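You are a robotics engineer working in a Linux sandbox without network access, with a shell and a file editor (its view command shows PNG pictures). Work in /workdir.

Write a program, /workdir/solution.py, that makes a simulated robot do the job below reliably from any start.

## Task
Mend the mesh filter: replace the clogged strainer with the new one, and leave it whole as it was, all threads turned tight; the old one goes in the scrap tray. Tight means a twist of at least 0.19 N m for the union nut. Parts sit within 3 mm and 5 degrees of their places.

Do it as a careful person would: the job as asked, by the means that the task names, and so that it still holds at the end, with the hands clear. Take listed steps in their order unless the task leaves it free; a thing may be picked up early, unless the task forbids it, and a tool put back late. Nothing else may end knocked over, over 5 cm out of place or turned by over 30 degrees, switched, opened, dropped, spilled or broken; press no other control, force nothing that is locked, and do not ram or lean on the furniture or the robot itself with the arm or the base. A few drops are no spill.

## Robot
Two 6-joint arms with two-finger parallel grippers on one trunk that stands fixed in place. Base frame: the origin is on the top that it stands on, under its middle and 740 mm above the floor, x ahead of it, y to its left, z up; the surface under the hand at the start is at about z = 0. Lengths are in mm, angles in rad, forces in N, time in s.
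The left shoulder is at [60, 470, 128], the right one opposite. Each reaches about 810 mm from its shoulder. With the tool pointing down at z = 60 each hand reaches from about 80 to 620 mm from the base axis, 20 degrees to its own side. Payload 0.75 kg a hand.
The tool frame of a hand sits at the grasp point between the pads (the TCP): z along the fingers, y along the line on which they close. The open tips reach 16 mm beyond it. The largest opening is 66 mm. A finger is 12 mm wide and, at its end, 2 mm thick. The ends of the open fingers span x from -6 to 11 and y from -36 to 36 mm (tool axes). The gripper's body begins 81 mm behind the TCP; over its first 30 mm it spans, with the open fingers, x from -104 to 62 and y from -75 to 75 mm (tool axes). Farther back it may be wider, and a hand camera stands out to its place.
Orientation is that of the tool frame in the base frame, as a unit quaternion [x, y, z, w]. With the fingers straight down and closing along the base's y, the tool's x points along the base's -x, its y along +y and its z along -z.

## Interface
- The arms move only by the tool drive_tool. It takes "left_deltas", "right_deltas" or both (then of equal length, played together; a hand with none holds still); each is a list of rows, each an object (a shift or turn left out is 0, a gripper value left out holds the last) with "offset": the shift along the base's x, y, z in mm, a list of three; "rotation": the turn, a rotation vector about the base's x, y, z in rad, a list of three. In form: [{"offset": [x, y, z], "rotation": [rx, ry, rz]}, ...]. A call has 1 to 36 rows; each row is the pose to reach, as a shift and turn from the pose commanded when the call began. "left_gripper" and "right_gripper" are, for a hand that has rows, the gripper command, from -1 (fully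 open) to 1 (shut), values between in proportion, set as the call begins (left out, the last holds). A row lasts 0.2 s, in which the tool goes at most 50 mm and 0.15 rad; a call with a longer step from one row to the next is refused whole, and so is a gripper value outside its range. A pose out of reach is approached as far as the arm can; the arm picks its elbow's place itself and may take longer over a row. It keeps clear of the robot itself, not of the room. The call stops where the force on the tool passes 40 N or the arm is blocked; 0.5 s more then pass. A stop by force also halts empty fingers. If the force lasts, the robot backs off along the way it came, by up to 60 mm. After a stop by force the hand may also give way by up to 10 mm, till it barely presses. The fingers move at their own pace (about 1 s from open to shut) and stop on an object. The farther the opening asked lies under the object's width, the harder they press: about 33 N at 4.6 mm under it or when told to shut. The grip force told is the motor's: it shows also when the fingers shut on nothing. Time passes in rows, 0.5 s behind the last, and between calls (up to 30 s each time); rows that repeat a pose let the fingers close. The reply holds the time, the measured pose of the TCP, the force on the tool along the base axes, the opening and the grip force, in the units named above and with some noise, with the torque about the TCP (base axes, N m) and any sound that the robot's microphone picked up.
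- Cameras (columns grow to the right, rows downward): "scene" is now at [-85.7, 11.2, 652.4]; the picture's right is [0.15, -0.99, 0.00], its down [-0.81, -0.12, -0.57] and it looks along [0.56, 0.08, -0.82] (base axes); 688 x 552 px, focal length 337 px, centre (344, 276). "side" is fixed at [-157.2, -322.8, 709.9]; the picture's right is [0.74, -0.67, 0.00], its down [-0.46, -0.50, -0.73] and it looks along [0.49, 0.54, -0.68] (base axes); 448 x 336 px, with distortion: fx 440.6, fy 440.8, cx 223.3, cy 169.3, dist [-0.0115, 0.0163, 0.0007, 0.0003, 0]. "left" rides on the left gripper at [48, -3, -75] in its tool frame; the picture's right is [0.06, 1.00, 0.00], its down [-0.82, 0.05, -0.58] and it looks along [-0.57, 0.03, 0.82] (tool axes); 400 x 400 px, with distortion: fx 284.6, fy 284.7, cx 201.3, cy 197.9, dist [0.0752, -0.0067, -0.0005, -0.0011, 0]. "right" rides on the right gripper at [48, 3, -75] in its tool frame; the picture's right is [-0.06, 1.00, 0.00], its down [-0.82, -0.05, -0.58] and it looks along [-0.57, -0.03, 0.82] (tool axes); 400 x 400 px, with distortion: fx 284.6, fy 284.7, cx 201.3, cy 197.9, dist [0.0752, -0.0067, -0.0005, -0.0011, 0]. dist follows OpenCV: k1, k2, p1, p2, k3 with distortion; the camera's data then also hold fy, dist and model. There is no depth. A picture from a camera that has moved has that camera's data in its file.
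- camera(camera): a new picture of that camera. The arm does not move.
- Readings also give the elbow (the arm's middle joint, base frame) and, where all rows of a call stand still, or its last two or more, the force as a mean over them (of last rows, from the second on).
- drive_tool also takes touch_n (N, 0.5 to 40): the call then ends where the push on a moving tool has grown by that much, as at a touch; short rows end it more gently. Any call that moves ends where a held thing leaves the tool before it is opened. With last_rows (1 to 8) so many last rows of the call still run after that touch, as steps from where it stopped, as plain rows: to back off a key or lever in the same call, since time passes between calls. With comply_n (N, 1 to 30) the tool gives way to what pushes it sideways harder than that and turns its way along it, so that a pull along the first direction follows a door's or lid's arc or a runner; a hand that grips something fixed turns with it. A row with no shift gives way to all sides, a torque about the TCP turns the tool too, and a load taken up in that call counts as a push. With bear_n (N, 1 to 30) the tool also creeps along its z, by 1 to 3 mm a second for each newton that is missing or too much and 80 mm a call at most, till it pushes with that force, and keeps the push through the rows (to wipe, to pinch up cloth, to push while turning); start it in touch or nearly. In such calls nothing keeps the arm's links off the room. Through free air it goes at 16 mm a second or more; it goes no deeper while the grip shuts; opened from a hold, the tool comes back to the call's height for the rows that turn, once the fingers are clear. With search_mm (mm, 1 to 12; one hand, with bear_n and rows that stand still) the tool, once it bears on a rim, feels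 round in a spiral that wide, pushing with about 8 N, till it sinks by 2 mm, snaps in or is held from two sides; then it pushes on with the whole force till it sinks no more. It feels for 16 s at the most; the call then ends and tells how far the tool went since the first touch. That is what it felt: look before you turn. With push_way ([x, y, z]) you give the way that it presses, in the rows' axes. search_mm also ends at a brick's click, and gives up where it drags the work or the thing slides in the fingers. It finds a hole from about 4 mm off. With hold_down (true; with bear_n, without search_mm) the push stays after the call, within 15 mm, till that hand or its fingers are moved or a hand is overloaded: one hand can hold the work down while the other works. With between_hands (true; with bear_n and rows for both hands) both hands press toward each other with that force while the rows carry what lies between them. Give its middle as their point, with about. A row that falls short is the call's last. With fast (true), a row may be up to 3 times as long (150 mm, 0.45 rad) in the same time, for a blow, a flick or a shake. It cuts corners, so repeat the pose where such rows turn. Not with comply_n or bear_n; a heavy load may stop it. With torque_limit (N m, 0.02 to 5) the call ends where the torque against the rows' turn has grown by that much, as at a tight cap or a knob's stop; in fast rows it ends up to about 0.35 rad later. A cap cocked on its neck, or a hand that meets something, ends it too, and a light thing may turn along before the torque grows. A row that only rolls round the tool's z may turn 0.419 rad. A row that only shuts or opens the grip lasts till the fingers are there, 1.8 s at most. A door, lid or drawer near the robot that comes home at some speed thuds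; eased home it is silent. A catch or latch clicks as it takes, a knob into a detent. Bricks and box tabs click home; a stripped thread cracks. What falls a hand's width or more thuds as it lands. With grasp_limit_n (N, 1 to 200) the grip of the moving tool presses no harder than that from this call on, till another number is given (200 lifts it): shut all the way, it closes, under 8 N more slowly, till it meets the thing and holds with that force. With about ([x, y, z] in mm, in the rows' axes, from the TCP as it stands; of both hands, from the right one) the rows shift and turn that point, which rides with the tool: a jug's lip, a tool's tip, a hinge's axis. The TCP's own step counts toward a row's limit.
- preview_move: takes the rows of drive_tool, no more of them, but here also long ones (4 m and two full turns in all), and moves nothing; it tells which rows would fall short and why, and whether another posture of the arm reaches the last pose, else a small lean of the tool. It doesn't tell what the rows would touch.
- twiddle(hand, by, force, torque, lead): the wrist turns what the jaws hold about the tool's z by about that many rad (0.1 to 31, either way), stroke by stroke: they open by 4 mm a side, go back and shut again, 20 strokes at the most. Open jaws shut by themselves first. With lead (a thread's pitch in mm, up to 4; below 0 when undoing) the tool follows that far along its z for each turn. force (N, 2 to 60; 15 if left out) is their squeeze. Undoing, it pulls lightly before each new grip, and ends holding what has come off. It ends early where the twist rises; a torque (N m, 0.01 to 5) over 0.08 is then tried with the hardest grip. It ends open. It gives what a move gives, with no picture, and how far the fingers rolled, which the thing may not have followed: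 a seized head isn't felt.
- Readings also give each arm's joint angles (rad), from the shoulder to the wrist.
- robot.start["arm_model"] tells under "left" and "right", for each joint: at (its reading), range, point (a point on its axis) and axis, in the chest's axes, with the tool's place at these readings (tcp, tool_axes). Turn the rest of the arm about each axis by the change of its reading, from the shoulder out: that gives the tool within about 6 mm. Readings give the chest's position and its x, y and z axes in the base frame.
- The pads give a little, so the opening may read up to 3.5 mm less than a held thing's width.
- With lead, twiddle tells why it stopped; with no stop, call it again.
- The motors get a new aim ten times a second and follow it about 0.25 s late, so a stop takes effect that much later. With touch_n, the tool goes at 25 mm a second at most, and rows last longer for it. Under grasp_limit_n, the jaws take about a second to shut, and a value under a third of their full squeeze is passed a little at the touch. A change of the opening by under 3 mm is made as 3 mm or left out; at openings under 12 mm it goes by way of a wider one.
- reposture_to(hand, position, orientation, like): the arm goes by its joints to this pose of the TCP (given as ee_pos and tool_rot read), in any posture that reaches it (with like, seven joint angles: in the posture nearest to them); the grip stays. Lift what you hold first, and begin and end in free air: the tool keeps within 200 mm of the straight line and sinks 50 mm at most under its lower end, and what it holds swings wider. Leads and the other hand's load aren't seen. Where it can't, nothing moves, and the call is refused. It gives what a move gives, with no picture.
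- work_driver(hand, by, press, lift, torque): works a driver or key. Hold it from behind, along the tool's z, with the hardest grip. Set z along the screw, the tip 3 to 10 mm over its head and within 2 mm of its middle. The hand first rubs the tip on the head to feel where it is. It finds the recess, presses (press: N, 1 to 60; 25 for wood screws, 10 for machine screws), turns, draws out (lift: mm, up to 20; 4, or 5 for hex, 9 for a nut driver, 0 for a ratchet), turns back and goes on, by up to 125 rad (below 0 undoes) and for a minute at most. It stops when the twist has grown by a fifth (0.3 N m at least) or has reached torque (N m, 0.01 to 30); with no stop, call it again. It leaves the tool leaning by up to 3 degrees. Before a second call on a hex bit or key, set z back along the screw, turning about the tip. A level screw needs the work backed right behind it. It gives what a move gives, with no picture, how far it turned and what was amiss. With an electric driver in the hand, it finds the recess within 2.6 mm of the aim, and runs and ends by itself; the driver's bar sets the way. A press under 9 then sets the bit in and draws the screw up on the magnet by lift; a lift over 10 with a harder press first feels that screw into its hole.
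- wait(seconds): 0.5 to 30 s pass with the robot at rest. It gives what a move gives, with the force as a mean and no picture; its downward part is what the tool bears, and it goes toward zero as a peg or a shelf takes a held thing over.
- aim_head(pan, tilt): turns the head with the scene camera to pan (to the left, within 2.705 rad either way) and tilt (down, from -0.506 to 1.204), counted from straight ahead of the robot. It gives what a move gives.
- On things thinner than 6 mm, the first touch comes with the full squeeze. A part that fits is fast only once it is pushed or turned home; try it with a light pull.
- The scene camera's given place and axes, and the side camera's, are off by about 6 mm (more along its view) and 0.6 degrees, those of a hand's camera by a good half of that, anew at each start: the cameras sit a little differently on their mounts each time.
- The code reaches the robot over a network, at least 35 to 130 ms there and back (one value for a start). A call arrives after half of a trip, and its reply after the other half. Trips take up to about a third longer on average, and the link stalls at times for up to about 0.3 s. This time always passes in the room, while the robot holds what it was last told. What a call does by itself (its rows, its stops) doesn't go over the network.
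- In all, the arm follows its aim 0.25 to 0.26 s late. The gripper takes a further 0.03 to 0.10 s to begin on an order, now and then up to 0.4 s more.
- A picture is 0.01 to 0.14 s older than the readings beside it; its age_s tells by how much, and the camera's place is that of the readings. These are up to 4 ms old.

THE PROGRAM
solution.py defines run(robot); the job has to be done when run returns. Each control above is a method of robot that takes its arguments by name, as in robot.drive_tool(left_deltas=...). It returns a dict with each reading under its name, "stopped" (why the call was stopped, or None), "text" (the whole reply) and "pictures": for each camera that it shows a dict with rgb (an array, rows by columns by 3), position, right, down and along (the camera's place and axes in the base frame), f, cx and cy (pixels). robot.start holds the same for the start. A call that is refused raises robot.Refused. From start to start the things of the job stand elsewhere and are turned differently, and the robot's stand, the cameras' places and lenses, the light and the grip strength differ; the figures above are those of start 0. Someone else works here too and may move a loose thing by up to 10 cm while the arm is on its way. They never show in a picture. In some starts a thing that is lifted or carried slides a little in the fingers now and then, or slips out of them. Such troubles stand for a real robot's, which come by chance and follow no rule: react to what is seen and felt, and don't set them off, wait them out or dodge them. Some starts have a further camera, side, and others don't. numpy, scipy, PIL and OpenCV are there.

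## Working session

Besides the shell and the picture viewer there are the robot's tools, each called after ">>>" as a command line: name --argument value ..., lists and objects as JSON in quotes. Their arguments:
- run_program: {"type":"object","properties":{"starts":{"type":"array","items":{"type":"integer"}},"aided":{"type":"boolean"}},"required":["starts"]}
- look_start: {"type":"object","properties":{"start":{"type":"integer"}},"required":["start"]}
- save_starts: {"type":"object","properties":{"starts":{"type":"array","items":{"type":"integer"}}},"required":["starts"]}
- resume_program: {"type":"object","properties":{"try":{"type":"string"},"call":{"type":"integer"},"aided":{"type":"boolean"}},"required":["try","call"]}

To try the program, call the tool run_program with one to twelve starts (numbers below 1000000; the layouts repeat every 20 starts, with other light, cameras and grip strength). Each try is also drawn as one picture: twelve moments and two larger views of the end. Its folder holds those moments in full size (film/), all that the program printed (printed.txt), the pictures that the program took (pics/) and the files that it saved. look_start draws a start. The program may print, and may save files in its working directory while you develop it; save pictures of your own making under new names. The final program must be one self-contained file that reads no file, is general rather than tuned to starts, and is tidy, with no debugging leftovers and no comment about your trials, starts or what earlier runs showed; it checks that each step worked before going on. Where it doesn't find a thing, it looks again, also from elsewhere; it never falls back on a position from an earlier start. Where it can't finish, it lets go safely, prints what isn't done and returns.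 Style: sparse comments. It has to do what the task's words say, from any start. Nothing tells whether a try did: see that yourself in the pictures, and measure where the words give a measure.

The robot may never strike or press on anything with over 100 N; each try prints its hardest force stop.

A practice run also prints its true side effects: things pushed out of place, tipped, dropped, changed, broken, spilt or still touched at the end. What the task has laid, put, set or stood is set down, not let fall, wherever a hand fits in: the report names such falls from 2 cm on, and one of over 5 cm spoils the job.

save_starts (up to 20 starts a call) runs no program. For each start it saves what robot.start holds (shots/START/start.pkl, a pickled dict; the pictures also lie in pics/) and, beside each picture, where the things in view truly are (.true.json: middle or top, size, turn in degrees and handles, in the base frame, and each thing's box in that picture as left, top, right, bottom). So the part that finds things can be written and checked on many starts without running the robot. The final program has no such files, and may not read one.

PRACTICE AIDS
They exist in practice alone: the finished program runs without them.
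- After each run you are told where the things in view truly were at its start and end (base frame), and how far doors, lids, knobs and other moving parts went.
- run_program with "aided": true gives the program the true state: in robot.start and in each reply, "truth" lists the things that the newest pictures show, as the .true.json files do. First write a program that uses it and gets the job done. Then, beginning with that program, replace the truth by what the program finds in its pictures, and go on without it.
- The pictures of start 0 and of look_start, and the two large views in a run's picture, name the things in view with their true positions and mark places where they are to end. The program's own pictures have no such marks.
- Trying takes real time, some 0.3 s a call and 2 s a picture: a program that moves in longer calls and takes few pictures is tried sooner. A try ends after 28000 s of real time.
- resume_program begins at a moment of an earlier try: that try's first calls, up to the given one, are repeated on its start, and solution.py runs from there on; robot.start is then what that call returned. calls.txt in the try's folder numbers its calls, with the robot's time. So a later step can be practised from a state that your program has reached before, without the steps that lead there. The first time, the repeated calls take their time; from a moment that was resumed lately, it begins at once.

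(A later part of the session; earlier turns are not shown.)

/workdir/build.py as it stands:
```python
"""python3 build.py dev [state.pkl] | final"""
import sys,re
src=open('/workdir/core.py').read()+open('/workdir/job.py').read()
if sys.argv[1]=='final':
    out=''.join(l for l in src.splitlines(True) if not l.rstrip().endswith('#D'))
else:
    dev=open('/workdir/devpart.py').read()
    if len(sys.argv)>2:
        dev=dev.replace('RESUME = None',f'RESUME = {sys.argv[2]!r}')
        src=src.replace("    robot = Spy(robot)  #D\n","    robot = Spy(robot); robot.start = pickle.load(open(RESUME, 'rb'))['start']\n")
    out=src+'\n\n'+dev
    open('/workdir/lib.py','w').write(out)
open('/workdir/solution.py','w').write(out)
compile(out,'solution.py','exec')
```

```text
truly, at the end (base frame, mm): new strainer middle [230.0, 0.0, 81.0], turned -17.0 degrees; swirl plug middle [230.0, -1.0, 117.0], turned -92.0 degrees; filter bowl middle [230.0, 0.0, 103.0], turned -86.0 degrees; light guard sleeve middle [231.0, 0.0, 99.0], turned 179.0 degrees; union nut middle [230.0, 0.0, 57.0], turned 179.0 degrees; clogged strainer middle [135.0, 257.0, 16.0], turned -162.0 degrees; sieve scrap top [120.0, 250.0, 4.0], turned -61.0 degrees; scrap tray middle [120.0, 250.0, 15.0], turned -61.0 degrees; filter leaflet middle [442.0, -103.0, 133.0], turned -77.0 degrees
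12.6
213 press 6 r [231.94  -2.67  49.54] tilt [-0.01  0.  ] F [ 1.2  5.9 12.4] Tz 0.01 w 12.6
214 press 8 r [232.02  -2.04  49.57] tilt [-0.  0.] F [ 1.6  1.8 16.9] Tz -0.02 w 12.6
215 press 0 r [232.34  -1.6   49.37] tilt [-0.  0.] F [-1.8 -1.9  5.7] Tz 0.01 w 12.6
      true filter bowl [230.0, 0.0, 103.0] yaw -103.0 tilt 0 [50.0, 156.0]
      true light guard sleeve [230.0, 1.0, 105.0] yaw 177.0 tilt 0 [72.0, 138.0]
      true union nut [230.0, 0.0, 63.0] yaw 177.0 tilt 0 [54.0, 72.0]
===== tighten the union nut call 218 time 352.9 real 542
   plate 65 0.96 [-0.58  0.18 -0.38]
228 press 6 r [230.09  -1.44  80.3 ] tilt [-0.  -2.2] F [0.6 2.  4.2] Tz -0.02 w 65.8
   twist 0.05 -2.15 65.8
   twist 0.06 -2.1 65.8
   twist -0.01 -2.05 65.8
   twist -0.01 -2.0 65.8
233 nut r [230.82  -0.47  77.52] tilt [-0.   -1.99] F [1.  4.4 2.6] Tz -0.1 w 57.3
234 turned r [232.34  -0.56  77.09] tilt [-0.    1.98] F [0.4 1.8 0.8] Tz 0.08 w 56.8
237 nut r [230.92  -0.57  77.42] tilt [-0.   -1.99] F [1.8 3.7 2.2] Tz 0.0 w 56.6
238 turned r [232.93  -0.76  77.08] tilt [-0.    1.98] F [0.6 1.6 1.1] Tz 0.16 w 56.6
241 nut r [229.99  -0.48  77.71] tilt [-0.01 -2.  ] F [2.  6.3 3.1] Tz -0.05 w 56.6
242 turned r [233.81  -1.48  77.15] tilt [-0.    1.98] F [2.  1.4 3.2] Tz 0.2 w 56.6
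245 nut r [230.92  -0.56  77.23] tilt [-0.   -1.99] F [-0.1 -3.5 -0.9] Tz 0.0 w 56.6
246 turned r [232.83  -0.67  76.98] tilt [-0.    1.98] F [0.  0.3 0.2] Tz 0.15 w 56.6
249 nut r [230.4   -0.37  77.4 ] tilt [-0. -2.] F [-0.4  0.9  1.8] Tz -0.03 w 56.6
   # 250 drive_tool stopped in row 27 (right hand): the torque grew by the amount asked; the commanded pose is now the measured one
250 turned r [232.13  -0.46  77.4 ] tilt [-0.    1.04] F [-2.1 -7.1 -3.5] Tz -0.19 w 56.3
253 press 6 r [231.67  -1.07  79.02] tilt [-0.01 -0.03] F [-1.1 -2.6  0.9] Tz 0.02 w 65.9
254 press 8 r [232.08  -0.28  78.83] tilt [-0.   -0.03] F [0.7 2.5 3.3] Tz 0.05 w 65.9
255 press 10 r [231.58  -0.31  77.14] tilt [-0.01 -0.03] F [1.4 3.4 5.7] Tz 0.03 w 65.9
256 nut r [232.19  -0.8   77.02] tilt [-0.01 -0.03] F [-1.  -4.2  3. ] Tz 0.02 w 57.0
   twist 0.41 -0.02 57.0
   twist 0.42 0.03 57.0
turned 18.93
   plate 32 0.97 [ 0.05 -0.07  0.06]
   outline [233.03  -1.1   47.95] 42 0.69
      true filter bowl [230.0, 0.0, 103.0] yaw -86.0 tilt 0 [50.0, 156.0]
      true light guard sleeve [231.0, 0.0, 99.0] yaw 179.0 tilt 0 [66.0, 132.0]
      true union nut [230.0, 0.0, 57.0] yaw 179.0 tilt 0 [48.0, 66.0]
===== end call 266 real 729

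start 109: the program ran to its end; ended at 449 s after 262 calls; force stops 0; side effects: none; picture: runs/023_start109/film.png
truly, at the start (base frame, mm): new strainer middle [388.0, -136.0, 31.0], turned -50.0 degrees; swirl plug middle [280.0, -150.0, 117.0], turned -90.0 degrees; filter bowl middle [280.0, -150.0, 103.0], turned -90.0 degrees; light guard sleeve middle [280.0, -150.0, 99.0], turned -90.0 degrees; union nut middle [280.0, -150.0, 57.0], turned -90.0 degrees; sieve scrap top [198.0, 124.0, 4.0], turned -96.0 degrees; filter leaflet middle [563.0, -136.0, 133.0], turned -89.0 degrees
truly, at the end (base frame, mm): new strainer middle [280.0, -150.0, 81.0], turned -41.0 degrees; swirl plug middle [280.0, -150.0, 117.0], turned -91.0 degrees; filter bowl middle [280.0, -150.0, 103.0], turned 176.0 degrees; light guard sleeve middle [280.0, -150.0, 99.0], turned -164.0 degrees; union nut middle [280.0, -150.0, 57.0], turned -164.0 degrees; clogged strainer middle [199.0, 130.0, 17.0], turned 23.0 degrees; sieve scrap top [198.0, 124.0, 4.0], turned -96.0 degrees; filter leaflet middle [563.0, -136.0, 133.0], turned -89.0 degrees; scrap tray middle [198.0, 124.0, 15.0], turned -96.0 degrees
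 -154.06   49.86] tilt [-0.    0.01] F [-0.1 -0.3 19.9] Tz 0.01 w 12.7
212 press 0 r [ 280.27 -153.16   50.09] tilt [0. 0.] F [-0.9 -2.7  7.5] Tz 0.0 w 12.7
      true filter bowl [280.0, -150.0, 103.0] yaw -163.0 tilt 0 [50.0, 156.0]
      true light guard sleeve [280.0, -150.0, 105.0] yaw -163.0 tilt 0 [72.0, 138.0]
      true union nut [280.0, -150.0, 63.0] yaw -163.0 tilt 0 [54.0, 72.0]
===== tighten the union nut call 215 time 354.3 real 537
   plate 45 0.87 [-0.35 -0.24 -0.5 ]
225 press 6 r [ 280.19 -153.86   77.79] tilt [-0.  -2.2] F [-0.4  0.8  4.6] Tz -0.04 w 65.7
   twist -0.01 -2.15 65.7
   twist -0.03 -2.1 65.7
   twist 0.01 -2.05 65.7
   twist 0.03 -2.0 65.7
230 nut r [ 279.72 -152.6    77.39] tilt [-0.   -1.99] F [-0.6  0.4  7.4] Tz -0.02 w 57.0
231 turned r [ 279.74 -152.02   77.1 ] tilt [-0.    1.99] F [0.9 2.3 3.6] Tz 0.1 w 56.8
234 nut r [ 280.6  -152.68   77.01] tilt [-0.   -1.99] F [0.8 2.7 5.6] Tz -0.06 w 57.2
235 turned r [ 279.74 -151.8    76.99] tilt [-0.    1.99] F [2.4 3.4 3.4] Tz 0.07 w 56.8
238 nut r [ 280.11 -152.59   77.12] tilt [-0.01 -1.99] F [1.4 2.6 5.7] Tz -0.01 w 57.4
239 turned r [ 279.43 -151.6    76.99] tilt [-0.    1.98] F [2.  3.7 6.2] Tz 0.11 w 56.8
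242 nut r [ 280.61 -152.87   77.2 ] tilt [-0.   -1.99] F [0.6 2.1 4.8] Tz -0.01 w 57.4
243 turned r [ 279.14 -151.79   76.81] tilt [-0.    1.99] F [0.3 3.  2.8] Tz 0.08 w 57.2
246 nut r [ 280.91 -152.79   77.08] tilt [-0.   -1.99] F [2.5 5.  8.6] Tz -0.06 w 57.4
   # 247 drive_tool stopped in row 29 (right hand): the torque grew by the amount asked; the commanded pose is now the measured one
247 turned r [ 279.72 -152.51   77.41] tilt [-0.01  1.26] F [-1.2 -0.3 -3.2] Tz -0.32 w 56.4
250 press 6 r [ 278.78 -153.1    77.69] tilt [-0.01 -0.04] F [-2.  -3.2  4.4] Tz 0.04 w 65.9
251 nut r [ 279.67 -153.21   77.66] tilt [-0.01 -0.04] F [-4.7 -4.9  6.9] Tz 0.03 w 56.4
   twist 0.36 -0.04 56.4
   twist 0.34 0.02 56.2
   twist 0.35 0.06 56.0
   twist 0.5 0.1 56.0
turned 19.16
   # 256 drive_tool right hand out of reach, approached as far as the arm can: row 1 (row 1: the arm can't take that pose from this posture; short by 0.0 mm and 0.07 rad)
   plate 31 0.91 [0.02 0.05 0.12]
   outline [ 279.93 -153.55   48.29] 38 0.7
      true filter bowl [280.0, -150.0, 103.0] yaw 176.0 tilt 0 [50.0, 156.0]
      true light guard sleeve [280.0, -150.0, 99.0] yaw -164.0 tilt 0 [66.0, 132.0]
      true union nut [280.0, -150.0, 57.0] yaw -164.0 tilt 0 [48.0, 66.0]
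===== end call 262 real 784

start 111: the program ran to its end; ended at 484 s after 292 calls; force stops 0; side effects: none; picture: runs/023_start111/film.png
truly, at the start (base frame, mm): new strainer middle [418.0, -204.0, 31.0], turned -58.0 degrees; swirl plug middle [330.0, 50.0, 117.0], turned -90.0 degrees; filter bowl middle [330.0, 50.0, 103.0], turned -90.0 degrees; light guard sleeve middle [330.0, 50.0, 99.0], turned -90.0 degrees; union nut middle [330.0, 50.0, 57.0], turned -90.0 degrees; sieve scrap top [208.0, 317.0, 4.0], turned -123.0 degrees; scrap tray middle [208.0, 317.0, 15.0], turned -123.0 degrees; filter leaflet middle [562.0, 61.0, 133.0], turned -88.0 degrees
truly, at the end (base frame, mm): new strainer middle [330.0, 50.0, 81.0], turned -29.0 degrees; swirl plug middle [330.0, 50.0, 117.0], turned -87.0 degrees; filter bowl middle [330.0, 49.0, 103.0], turned 13.0 degrees; light guard sleeve middle [330.0, 50.0, 99.0], turned -154.0 degrees; union nut middle [330.0, 50.0, 57.0], turned -157.0 degrees; clogged strainer middle [223.0, 337.0, 16.0], turned -131.0 degrees; sieve scrap top [208.0, 317.0, 4.0], turned -123.0 degrees; scrap tray middle [208.0, 317.0, 15.0], turned -123.0 degrees; filter leaflet middle [562.0, 61.0, 133.0], turned -88.0 degrees
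 49.92] tilt [0.   0.01] F [ 4.1 -5.9 17. ] Tz -0.05 w 12.4
241 press 0 l [341.44  59.47  49.98] tilt [0.01 0.01] F [ 3.2 -3.9  8.1] Tz -0.02 w 12.4
      true filter bowl [330.0, 50.0, 103.0] yaw 33.0 tilt 0 [50.0, 156.0]
      true light guard sleeve [330.0, 51.0, 105.0] yaw -160.0 tilt 0 [72.0, 138.0]
      true union nut [330.0, 50.0, 63.0] yaw -161.0 tilt 0 [54.0, 72.0]
===== tighten the union nut call 244 time 398.2 real 559
   plate 49 1.0 [-0.04  0.    0.17]
253 press 6 l [341.59  59.61  81.11] tilt [-0.  -2.2] F [-0.8  1.2  2.6] Tz -0.01 w 65.9
   twist 0.02 -2.15 65.9
   twist -0.03 -2.09 65.9
   twist 0.02 -2.05 65.9
   twist 0.01 -2.0 65.9
258 press 6 l [340.59  59.1   77.31] tilt [-0. -2.] F [-2.5  3.1  5.1] Tz 0.02 w 65.9
259 nut l [340.5   59.09  77.29] tilt [-0. -2.] F [-3.6  4.6  4.5] Tz -0.01 w 57.0
260 turned l [340.87  58.81  77.37] tilt [-0.    1.98] F [ 4.4 -6.2  9. ] Tz 0.09 w 56.7
263 nut l [340.21  58.7   77.4 ] tilt [-0.   -1.99] F [-3.   3.8  6. ] Tz -0.05 w 57.0
264 turned l [340.86  58.82  77.16] tilt [-0.    1.98] F [ 0.4 -1.   8.4] Tz 0.09 w 56.7
267 nut l [339.98  58.31  77.18] tilt [-0.   -1.99] F [ 0.2 -1.5  9. ] Tz -0.05 w 57.0
268 turned l [340.67  58.72  76.98] tilt [0.   1.98] F [ 1.2 -2.9  9.8] Tz 0.14 w 56.7
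271 nut l [339.9   58.51  77.27] tilt [-0.   -1.99] F [-3.3  4.7  6.8] Tz -0.06 w 57.0
272 turned l [340.86  58.84  77.14] tilt [0.   1.98] F [ 2.1 -4.3  9. ] Tz 0.12 w 56.7
275 nut l [340.19  58.61  77.27] tilt [-0.   -1.99] F [-0.9  0.2  4.9] Tz -0.05 w 57.2
   # 276 drive_tool stopped in row 27 (left hand): the torque grew by the amount asked; the commanded pose is now the measured one
276 turned l [340.47  59.21  77.5 ] tilt [0.   1.09] F [-3.1  6.9 -3.1] Tz -0.32 w 56.4
279 press 6 l [340.72  59.43  80.98] tilt [-0.01 -0.03] F [-7.2 10.3 -2.1] Tz 0.04 w 65.9
280 press 8 l [341.23  59.22  80.9 ] tilt [-0.01 -0.02] F [-4.6  5.7  0.4] Tz 0.0 w 65.9
281 press 10 l [341.83  60.08  80.45] tilt [-0.01 -0.02] F [ 1.8 -1.1  3. ] Tz 0.0 w 65.9
282 nut l [339.46  59.    79.72] tilt [-0.01 -0.03] F [-3.5  4.2  2.9] Tz 0.11 w 55.9
   twist 0.36 -0.01 56.2
   twist 0.41 0.04 56.2
turned 18.97
   plate 29 0.91 [-0.19 -0.13  0.12]
   outline [340.13  59.66  47.99] 35 0.62
      true filter bowl [330.0, 49.0, 103.0] yaw 13.0 tilt 0 [50.0, 156.0]
      true light guard sleeve [330.0, 50.0, 99.0] yaw -154.0 tilt 0 [66.0, 132.0]
      true union nut [330.0, 50.0, 57.0] yaw -157.0 tilt 0 [48.0, 66.0]
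===== end call 292 real 761

start 112: the program ran to its end; ended at 457 s after 274 calls; force stops 0; side effects: none; picture: runs/023_start112/film.png
truly, at the start (base frame, mm): new strainer middle [312.0, 17.0, 31.0], turned 171.0 degrees; swirl plug middle [180.0, 0.0, 117.0], turned -90.0 degrees; filter bowl middle [180.0, 0.0, 103.0], turned -90.0 degrees; light guard sleeve middle [180.0, 0.0, 99.0], turned -90.0 degrees; union nut middle [180.0, 0.0, 57.0], turned -90.0 degrees; sieve scrap top [274.0, 278.0, 4.0], turned -86.0 degrees; scrap tray middle [274.0, 278.0, 15.0], turned -86.0 degrees; filter leaflet middle [495.0, 77.0, 133.0], turned -88.0 degrees
truly, at the end (base frame, mm): new strainer middle [180.0, 0.0, 81.0], turned -177.0 degrees; swirl plug middle [180.0, 0.0, 117.0], turned -92.0 degrees; filter bowl middle [180.0, 1.0, 103.0], turned -104.0 degrees; light guard sleeve middle [180.0, 0.0, 99.0], turned -171.0 degrees; union nut middle [180.0, 0.0, 57.0], turned -172.0 degrees; clogged strainer middle [283.0, 289.0, 16.0], turned -132.0 degrees; sieve scrap top [274.0, 278.0, 4.0], turned -86.0 degrees; scrap tray middle [274.0, 278.0, 15.0], turned -86.0 degrees; filter leaflet middle [495.0, 77.0, 133.0], turned -88.0 degrees
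se [-0.06  0.36  0.91]
219 feel [0. 0. 0.] r [179.33  10.05  53.09] tilt [-0.  0.] F [0.8 2.7 0.4] Tz -0.02 w 12.4
220 press 6 r [178.85   9.41  49.37] tilt [-0.01  0.  ] F [1.7 0.1 7.9] Tz -0.01 w 12.4
221 press 8 r [178.77  10.71  49.25] tilt [0. 0.] F [ 2.6  6.7 16.1] Tz -0.01 w 12.4
222 press 0 r [178.78  10.74  49.24] tilt [0. 0.] F [-1.1 -4.3  2. ] Tz -0.02 w 12.4
      true filter bowl [180.0, 0.0, 103.0] yaw -150.0 tilt 0 [50.0, 156.0]
      true light guard sleeve [180.0, 0.0, 105.0] yaw -171.0 tilt 0 [72.0, 138.0]
      true union nut [180.0, 0.0, 63.0] yaw -171.0 tilt 0 [54.0, 72.0]
===== tighten the union nut call 225 time 366.3 real 530
   plate 62 0.93 [-0.47  0.03 -0.13]
236 press 6 r [178.45  10.86  77.52] tilt [-0.01 -2.2 ] F [1.1 3.3 4. ] Tz 0.01 w 65.4
   twist 0.06 -2.15 65.4
   twist 0.07 -2.1 65.4
   twist 0.02 -2.05 65.4
   twist 0.06 -2.0 65.4
241 nut r [178.99  11.06  76.75] tilt [-0.01 -2.  ] F [-1.7 -3.2  2.4] Tz -0.01 w 57.4
242 turned r [179.18  11.2   76.8 ] tilt [-0.01  1.98] F [-0.4 -2.   2.2] Tz 0.13 w 57.4
245 nut r [178.47  11.07  76.76] tilt [-0.01 -1.99] F [-0.1 -3.3  2.3] Tz -0.01 w 57.4
246 turned r [179.96  11.12  76.91] tilt [-0.01  1.98] F [0.5 1.2 4.9] Tz 0.18 w 57.4
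249 nut r [178.87  11.07  76.86] tilt [-0.01 -1.99] F [-1.  -6.  -0.1] Tz 0.0 w 57.0
250 turned r [179.48  11.19  76.69] tilt [-0.01  1.98] F [-0.1 -1.6  5. ] Tz 0.17 w 56.7
253 nut r [178.87  11.26  76.77] tilt [-0.01 -1.99] F [-2.4 -5.9  1.6] Tz 0.04 w 56.7
254 turned r [179.78  10.91  76.97] tilt [-0.01  1.98] F [ 0.  -3.5  3.3] Tz 0.2 w 56.7
257 nut r [178.67  10.88  76.76] tilt [-0.01 -1.99] F [ 0.3 -1.6  1.6] Tz -0.02 w 56.7
   # 258 drive_tool stopped in row 26 (right hand): the torque grew by the amount asked; the commanded pose is now the measured one
258 turned r [179.07  10.83  76.92] tilt [-0.01  0.91] F [-0.6 -4.6 -0.6] Tz -0.19 w 56.4
261 press 6 r [177.61  11.77  77.21] tilt [-0.01 -0.02] F [-0.2 -0.1  3.8] Tz 0.02 w 66.0
262 nut r [179.73  12.17  77.21] tilt [-0.   -0.02] F [0.9 2.2 5.1] Tz 0.0 w 56.7
   twist 0.38 -0.01 56.7
   twist 0.35 0.04 56.7
   twist 0.34 0.09 56.7
   twist 0.55 0.12 56.7
turned 18.8
   plate 26 1.0 [ 0.27 -0.23 -0.31]
   outline [179.16  11.25  48.98] 40 0.69
      true filter bowl [180.0, 1.0, 103.0] yaw -104.0 tilt 0 [50.0, 156.0]
      true light guard sleeve [180.0, 0.0, 99.0] yaw -171.0 tilt 0 [66.0, 132.0]
      true union nut [180.0, 0.0, 57.0] yaw -172.0 tilt 0 [48.0, 66.0]
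===== end call 274 real 739

start 117: the program ran to its end; ended at 466 s after 263 calls; force stops 0; side effects: none; picture: runs/023_start117/film.png
truly, at the start (base frame, mm): new strainer middle [246.0, -28.0, 31.0], turned 64.0 degrees; swirl plug middle [180.0, -100.0, 117.0], turned -90.0 degrees; filter bowl middle [180.0, -100.0, 103.0], turned -90.0 degrees; light guard sleeve middle [180.0, -100.0, 99.0], turned -90.0 degrees; union nut middle [180.0, -100.0, 57.0], turned -90.0 degrees; sieve scrap top [148.0, 149.0, 4.0], turned -81.0 degrees; filter leaflet middle [480.0, -120.0, 133.0], turned -90.0 degrees; scrap tray middle [148.0, 149.0, 15.0], turned -81.0 degrees
truly, at the end (base frame, mm): new strainer middle [180.0, -100.0, 81.0], turned 66.0 degrees; swirl plug middle [180.0, -100.0, 117.0], turned -94.0 degrees; filter bowl middle [180.0, -99.0, 103.0], turned -114.0 degrees; light guard sleeve middle [180.0, -99.0, 99.0], turned -176.0 degrees; union nut middle [180.0, -100.0, 57.0], turned -177.0 degrees; clogged strainer middle [150.0, 148.0, 17.0], turned 15.0 degrees; sieve scrap top [148.0, 149.0, 4.0], turned -81.0 degrees; filter leaflet middle [480.0, -120.0, 133.0], turned -90.0 degrees; scrap tray middle [148.0, 149.0, 15.0], turned -81.0 degrees
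 -0.22]
      rehearse [-0.13 -0.48  0.78]
209 feel [0. 0. 0.] r [178.03 -96.48  52.7 ] tilt [-0.01 -0.  ] F [0.9 0.1 2.9] Tz -0.02 w 12.3
210 press 6 r [177.98 -96.74  49.99] tilt [-0.01 -0.  ] F [ 0.   2.8 14.1] Tz -0.02 w 12.5
211 press 8 r [177.96 -96.17  49.92] tilt [ 0. -0.] F [-0.5  2.3 18.9] Tz -0.04 w 12.5
212 press 0 r [178.22 -95.57  49.9 ] tilt [ 0. -0.] F [ 0.8  2.3 10.7] Tz 0.0 w 12.5
      true filter bowl [180.0, -100.0, 103.0] yaw -103.0 tilt 0 [50.0, 156.0]
      true light guard sleeve [180.0, -100.0, 105.0] yaw -159.0 tilt 0 [72.0, 138.0]
      true union nut [180.0, -100.0, 63.0] yaw -159.0 tilt 0 [54.0, 72.0]
===== tighten the union nut call 215 time 369.0 real 550
   plate 69 0.96 [-0.07  0.24  0.05]
226 press 6 r [178.56 -96.75  76.7 ] tilt [-0.01 -2.2 ] F [0.4 0.4 6.3] Tz 0.01 w 65.9
   twist 0.05 -2.16 65.9
   twist 0.03 -2.1 65.9
   twist 0.08 -2.05 65.9
   twist 0.06 -2.01 65.9
231 nut r [178.14 -95.71  76.66] tilt [-0. -2.] F [1.7 7.6 9.3] Tz 0.03 w 56.6
232 turned r [177.46 -95.33  76.68] tilt [-0.    1.97] F [0.3 1.8 6.8] Tz 0.21 w 56.6
235 nut r [177.25 -95.54  76.75] tilt [-0.   -1.99] F [0.5 6.3 9.2] Tz 0.05 w 56.6
236 turned r [177.86 -95.52  76.78] tilt [-0.    1.98] F [ 0.3 -1.2  2.9] Tz 0.1 w 56.6
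239 nut r [177.36 -95.64  76.58] tilt [-0.   -1.99] F [1.6 7.9 9.9] Tz -0.03 w 56.6
240 turned r [177.59 -95.51  76.49] tilt [-0.    1.97] F [-1.9 -2.2  4.7] Tz 0.13 w 56.6
243 nut r [176.86 -95.64  76.68] tilt [-0.01 -2.  ] F [-0.2  1.6  5.5] Tz 0.03 w 56.6
244 turned r [178.09 -95.53  76.69] tilt [-0.    1.97] F [1.1 5.6 8.9] Tz 0.24 w 56.6
247 nut r [177.15 -95.56  76.79] tilt [-0.01 -2.  ] F [0.9 1.4 6.4] Tz -0.02 w 56.6
   # 248 drive_tool stopped in row 30 (right hand): the torque grew by the amount asked; the commanded pose is now the measured one
248 turned r [177.55 -95.35  76.7 ] tilt [-0.    1.33] F [-1.1 -0.4  0.9] Tz -0.23 w 56.2
251 press 6 r [176.62 -95.17  77.25] tilt [-0.01 -0.02] F [0.6 3.4 6.7] Tz 0.01 w 65.9
252 nut r [178.18 -95.5   77.05] tilt [-0.01 -0.03] F [0.7 2.7 6.9] Tz 0.06 w 56.8
   twist 0.31 -0.01 56.8
   twist 0.4 0.03 56.8
   twist 0.37 0.08 56.8
turned 19.2
   plate 32 1.0 [ 0.11 -0.11  0.07]
   outline [178.01 -94.88  47.3 ] 43 0.61
      true filter bowl [180.0, -99.0, 103.0] yaw -114.0 tilt 0 [50.0, 156.0]
      true light guard sleeve [180.0, -99.0, 99.0] yaw -176.0 tilt 0 [66.0, 132.0]
      true union nut [180.0, -100.0, 57.0] yaw -177.0 tilt 0 [48.0, 66.0]
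===== end call 263 real 782

start 118: the program ran to its end; ended at 468 s after 265 calls; force stops 0; side effects: none; picture: runs/023_start118/film.png
truly, at the start (base frame, mm): new strainer middle [314.0, -85.0, 31.0], turned -152.0 degrees; swirl plug middle [330.0, 50.0, 117.0], turned -90.0 degrees; filter bowl middle [330.0, 50.0, 103.0], turned -90.0 degrees; light guard sleeve middle [330.0, 50.0, 99.0], turned -90.0 degrees; union nut middle [330.0, 50.0, 57.0], turned -90.0 degrees; sieve scrap top [403.0, 301.0, 4.0], turned -91.0 degrees; scrap tray middle [403.0, 301.0, 15.0], turned -91.0 degrees; filter leaflet middle [562.0, -46.0, 133.0], turned -100.0 degrees
truly, at the end (base frame, mm): new strainer middle [331.0, 50.0, 81.0], turned -144.0 degrees; swirl plug middle [330.0, 49.0, 117.0], turned -86.0 degrees; filter bowl middle [330.0, 50.0, 103.0], turned 50.0 degrees; light guard sleeve middle [330.0, 50.0, 99.0], turned -165.0 degrees; union nut middle [330.0, 50.0, 57.0], turned -165.0 degrees; clogged strainer middle [415.0, 311.0, 16.0], turned -115.0 degrees; sieve scrap top [403.0, 301.0, 4.0], turned -91.0 degrees; scrap tray middle [403.0, 301.0, 15.0], turned -91.0 degrees
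6  50.5   49.82] tilt [ 0. -0.] F [ 0.7 -3.   6.2] Tz 0.01 w 12.6
      true filter bowl [330.0, 50.0, 103.0] yaw -86.0 tilt 0 [50.0, 156.0]
      true light guard sleeve [330.0, 51.0, 105.0] yaw -168.0 tilt 0 [72.0, 138.0]
      true union nut [330.0, 50.0, 63.0] yaw -167.0 tilt 0 [54.0, 72.0]
===== tighten the union nut call 217 time 378.2 real 573
   plate 40 1.0 [-0.6   0.09 -0.55]
227 press 6 l [337.58  49.77  78.93] tilt [ 0.  -2.2] F [-1.   2.9  2.9] Tz 0.0 w 65.7
   twist 0.0 -2.16 65.7
   twist 0.03 -2.11 65.7
   twist 0.01 -2.06 65.7
   twist 0.02 -2.0 65.7
232 nut l [338.06  49.7   78.02] tilt [ 0. -2.] F [ 3.6 -6.8  5.4] Tz 0.0 w 57.5
233 turned l [337.97  49.41  77.85] tilt [0.   1.98] F [0.  0.8 0.5] Tz 0.09 w 57.5
236 nut l [337.67  49.48  78.21] tilt [ 0. -2.] F [ 1.  -2.   1.9] Tz 0.02 w 57.5
237 turned l [338.28  49.61  77.84] tilt [0.   1.98] F [ 1.  -2.4  1.2] Tz 0.13 w 57.5
240 nut l [337.97  49.5   77.93] tilt [ 0. -2.] F [-1.6  2.8  1.9] Tz 0.02 w 57.3
241 turned l [338.46  49.8   77.83] tilt [0.   1.98] F [ 1.5 -0.7  0.4] Tz 0.14 w 57.3
244 nut l [337.98  49.48  78.02] tilt [ 0. -2.] F [ 1.7 -2.3  0.3] Tz -0.01 w 56.9
245 turned l [338.66  49.8   78.01] tilt [-0.    1.98] F [ 0.6 -1.4 -0.2] Tz 0.11 w 56.7
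248 nut l [337.78  49.58  77.93] tilt [-0. -2.] F [ 5.6 -6.6  8.1] Tz -0.02 w 56.7
   # 249 drive_tool stopped in row 26 (left hand): the torque grew by the amount asked; the commanded pose is now the measured one
249 turned l [338.16  50.61  78.02] tilt [-0.   0.9] F [-2.7  6.4 -2.9] Tz -0.25 w 56.3
252 press 6 l [338.71  50.23  78.66] tilt [ 0.   -0.03] F [ 2.  -3.8  2. ] Tz -0.02 w 65.9
253 press 8 l [338.95  49.61  78.38] tilt [ 0.01 -0.03] F [-0.2 -0.8  3.7] Tz -0.01 w 65.9
254 press 10 l [338.64  50.2   77.97] tilt [ 0.   -0.03] F [ 5.8 -7.3  9.1] Tz -0.02 w 65.9
255 nut l [337.54  49.58  78.17] tilt [ 0.   -0.03] F [-2.2  3.7  3.8] Tz -0.01 w 56.5
   twist 0.33 -0.03 56.5
   twist 0.37 0.03 56.3
   twist 0.38 0.07 56.3
turned 18.82
   # 259 drive_tool left hand out of reach, approached as far as the arm can: row 1 (row 1: the arm can't take that pose from this posture; short by 0.0 mm and 0.052 rad)
   plate 27 0.9 [0.25 0.14 0.06]
   outline [336.86  49.92  48.19] 37 0.71
      true filter bowl [330.0, 50.0, 103.0] yaw 50.0 tilt 0 [50.0, 156.0]
      true light guard sleeve [330.0, 50.0, 99.0] yaw -165.0 tilt 0 [66.0, 132.0]
      true union nut [330.0, 50.0, 57.0] yaw -165.0 tilt 0 [48.0, 66.0]
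===== end call 265 real 784
```

```bash
cd /workdir && python3 build.py final && cp solution.py solution_final_v1.py && python3 build.py dev && awk '/===== set the bowl/,/===== put the bowl/' runs/023_start104/printed.txt | cut -c1-170; ls runs/023_start104/pics | tail -22
```

```text
===== set the bowl aside call 73 time 145.9 real 253
   strainer [ 410.61 -196.26    0.  ] 0.88
search new strainer [ 410.61 -196.26    0.  ]
search free spot [ 248.61 -124.26    0.  ]
   plate 24 0.89 [0.05 0.08 0.15]
      rehearse [-0.02 -0.27 -2.94]
      rehearse [ 0.87 -0.28  0.06]
86 pinch r [327.9    6.27 145.1 ] tilt [0. 0.] F [0.6 1.8 5.3] Tz -0.02 w 12.8
89 held r [327.83   5.04 144.33] tilt [-0. -0.] F [ -7.  -12.5  -7.7] Tz -0.02 w 12.8
      true filter bowl [330.0, 1.0, 198.0] yaw -67.0 tilt 3 [143.0, 252.0]
93 press 4 r [ 247.64 -124.09    0.97] tilt [-0.    0.01] F [0.9 2.9 9. ] Tz -0.04 w 12.8
94 press 4 r [ 248.34 -123.22    0.83] tilt [0. 0.] F [ 2.3  4.7 10.1] Tz -0.04 w 12.8
95 held r [ 248.34 -123.22    0.83] tilt [0. 0.] F [ 2.3  4.7 10.1] Tz -0.04 w 12.8
      true filter bowl [251.0, -129.0, 54.0] yaw -66.0 tilt 2 [0.0, 108.0]
===== take out the clogged strainer call 97 time 180.8 real 329
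search free spot [198.61 -54.26   0.  ]
   plate 37 0.9 [0.11 0.02 0.05]
      rehearse [ 0.18 -1.59 -5.06]
      rehearse [-1.04  0.3   1.43]
      rehearse [0.04 0.31 0.52]
114 pinch r [328.44   5.14 116.36] tilt [ 0.01 -0.  ] F [-2.  -3.5  1.4] Tz -0.02 w 12.6
118 held r [199.21 -54.34 175.16] tilt [ 0.01 -0.  ] F [ 3.5 11.3  4.3] Tz -0.03 w 12.6
      true swirl plug [199.0, -60.0, 241.0] yaw -79.0 tilt 0 [228.0, 253.0]
      true clogged strainer [200.0, -60.0, 205.0] yaw -79.0 tilt 1 [174.0, 236.0]
126 pull 0 r [197.58 -57.04 247.2 ] tilt [ 0. -0.] F [-3.2 -8.9 -6.1] Tz -0.04 w 12.6
126  l [198.95 -57.23 207.21] tilt [0. 0.] F [-0.6  1.6  1.7] Tz 0.02 w 24.1
128 held r [197.73 -57.15 264.11] tilt [-0. -0.] F [ -3.  -10.1  -7.2] Tz 0.04 w 12.6
      true swirl plug [198.0, -63.0, 276.0] yaw -79.0 tilt 0 [263.0, 288.0]
      true clogged strainer [198.0, -63.0, 209.0] yaw -79.0 tilt 1 [178.0, 240.0]
===== lay the clogged strainer in the tray call 131 time 240.2 real 389
search tray [271.23 209.25   0.  ]
floor 0.79
138 press 4 l [270.52 209.31  16.8 ] tilt [-0. -0.] F [-0.5  0.3  6.7] Tz 0.03 w 23.9
===== fit the new strainer and the plug call 142 time 257.1 real 409
   strainer [ 410.61 -194.26    0.  ] 0.96
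search new strainer [ 410.61 -194.26    0.  ]
   strainer [ 408.08 -196.89    0.  ] 0.83
   outline [ 408.83 -196.52   -0.  ] 80 0.98
151 held r [ 407.46 -196.97   86.66] tilt [-0.  0.] F [-1.1 -1.1 -2.4] Tz 0.02 w 12.6
      true new strainer [411.0, -202.0, 31.0] yaw 175.0 tilt 0 [0.0, 62.0]
      true swirl plug [409.0, -203.0, 99.0] yaw -113.0 tilt 0 [87.0, 112.0]
      rehearse [-1.76 -1.7  -2.05]
      rehearse [-0.17 -0.7  -0.97]
      rehearse [-0.49 -0.83 -0.55]
      rehearse [-0.11  0.48  0.77]
160 feel [0. 0. 0.] r [ 408.76 -196.91   59.54] tilt [0.01 0.  ] F [1.2 1.7 7.6] Tz 0.03 w 12.6
161 press 6 r [ 407.34 -197.92   58.02] tilt [0. 0.] F [1.4 1.3 8. ] Tz 0.03 w 12.6
162 press 12 r [ 406.26 -198.75   54.9 ] tilt [-0.01  0.  ] F [ 3.2  4.2 15.1] Tz 0.06 w 12.6
163 press 18 r [ 405.81 -198.97   53.33] tilt [-0.01 -0.  ] F [ 4.2  2.9 23.6] Tz 0.04 w 12.6
164 press 23 r [ 405.41 -199.07   52.83] tilt [-0.01 -0.  ] F [ 7.4  6.2 31. ] Tz 0.06 w 12.6
165 press 0 r [ 408.93 -196.64   53.24] tilt [ 0.01 -0.  ] F [1.1 1.6 5.6] Tz 0.02 w 12.6
172 held r [329.69   5.67  82.96] tilt [ 0. -0.] F [4.  7.8 0. ] Tz 0.04 w 12.6
      true new strainer [332.0, 3.0, 114.0] yaw -161.0 tilt 2 [82.0, 146.0]
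      true swirl plug [331.0, 1.0, 150.0] yaw -89.0 tilt 3 [136.0, 163.0]
      rehearse [ 0.4  -2.24 -3.56]
      rehearse [ 0.83  0.65 -1.39]
      rehearse [-0.03  0.12 -0.48]
179 feel [0. 0. 0.] r [327.6    4.45  53.54] tilt [ 0. -0.] F [1.1 0.8 2.8] Tz 0.0 w 12.6
180 press 6 r [327.75   3.09  50.63] tilt [-0.01 -0.  ] F [1.4 2.6 7.7] Tz 0.0 w 12.6
181 press 10 r [327.78   3.26  50.32] tilt [-0. -0.] F [ 0.5  3.4 12.4] Tz -0.02 w 12.6
182 press 16 r [327.29   2.49  50.42] tilt [-0. -0.] F [ 5.4  9.2 21.6] Tz -0.02 w 12.6
183 press 0 r [327.38   2.34  50.7 ] tilt [-0.  0.] F [-4.9 -8.8 -0.7] Tz 0.01 w 12.6
      true new strainer [330.0, 0.0, 81.0] yaw -161.0 tilt 0 [50.0, 112.0]
      true swirl plug [330.0, -1.0, 117.0] yaw -89.0 tilt 2 [104.0, 130.0]
===== put the bowl back call 186 time 319.3 real 481
220_scene.json
220_scene.png
223_right.json
223_right.png
224_scene.json
224_scene.png
227_right.json
227_right.png
228_scene.json
228_scene.png
231_right.json
231_right.png
232_scene.json
232_scene.png
235_right.json
235_right.png
236_scene.json
236_scene.png
239_right.json
239_right.png
240_scene.json
240_scene.png
```

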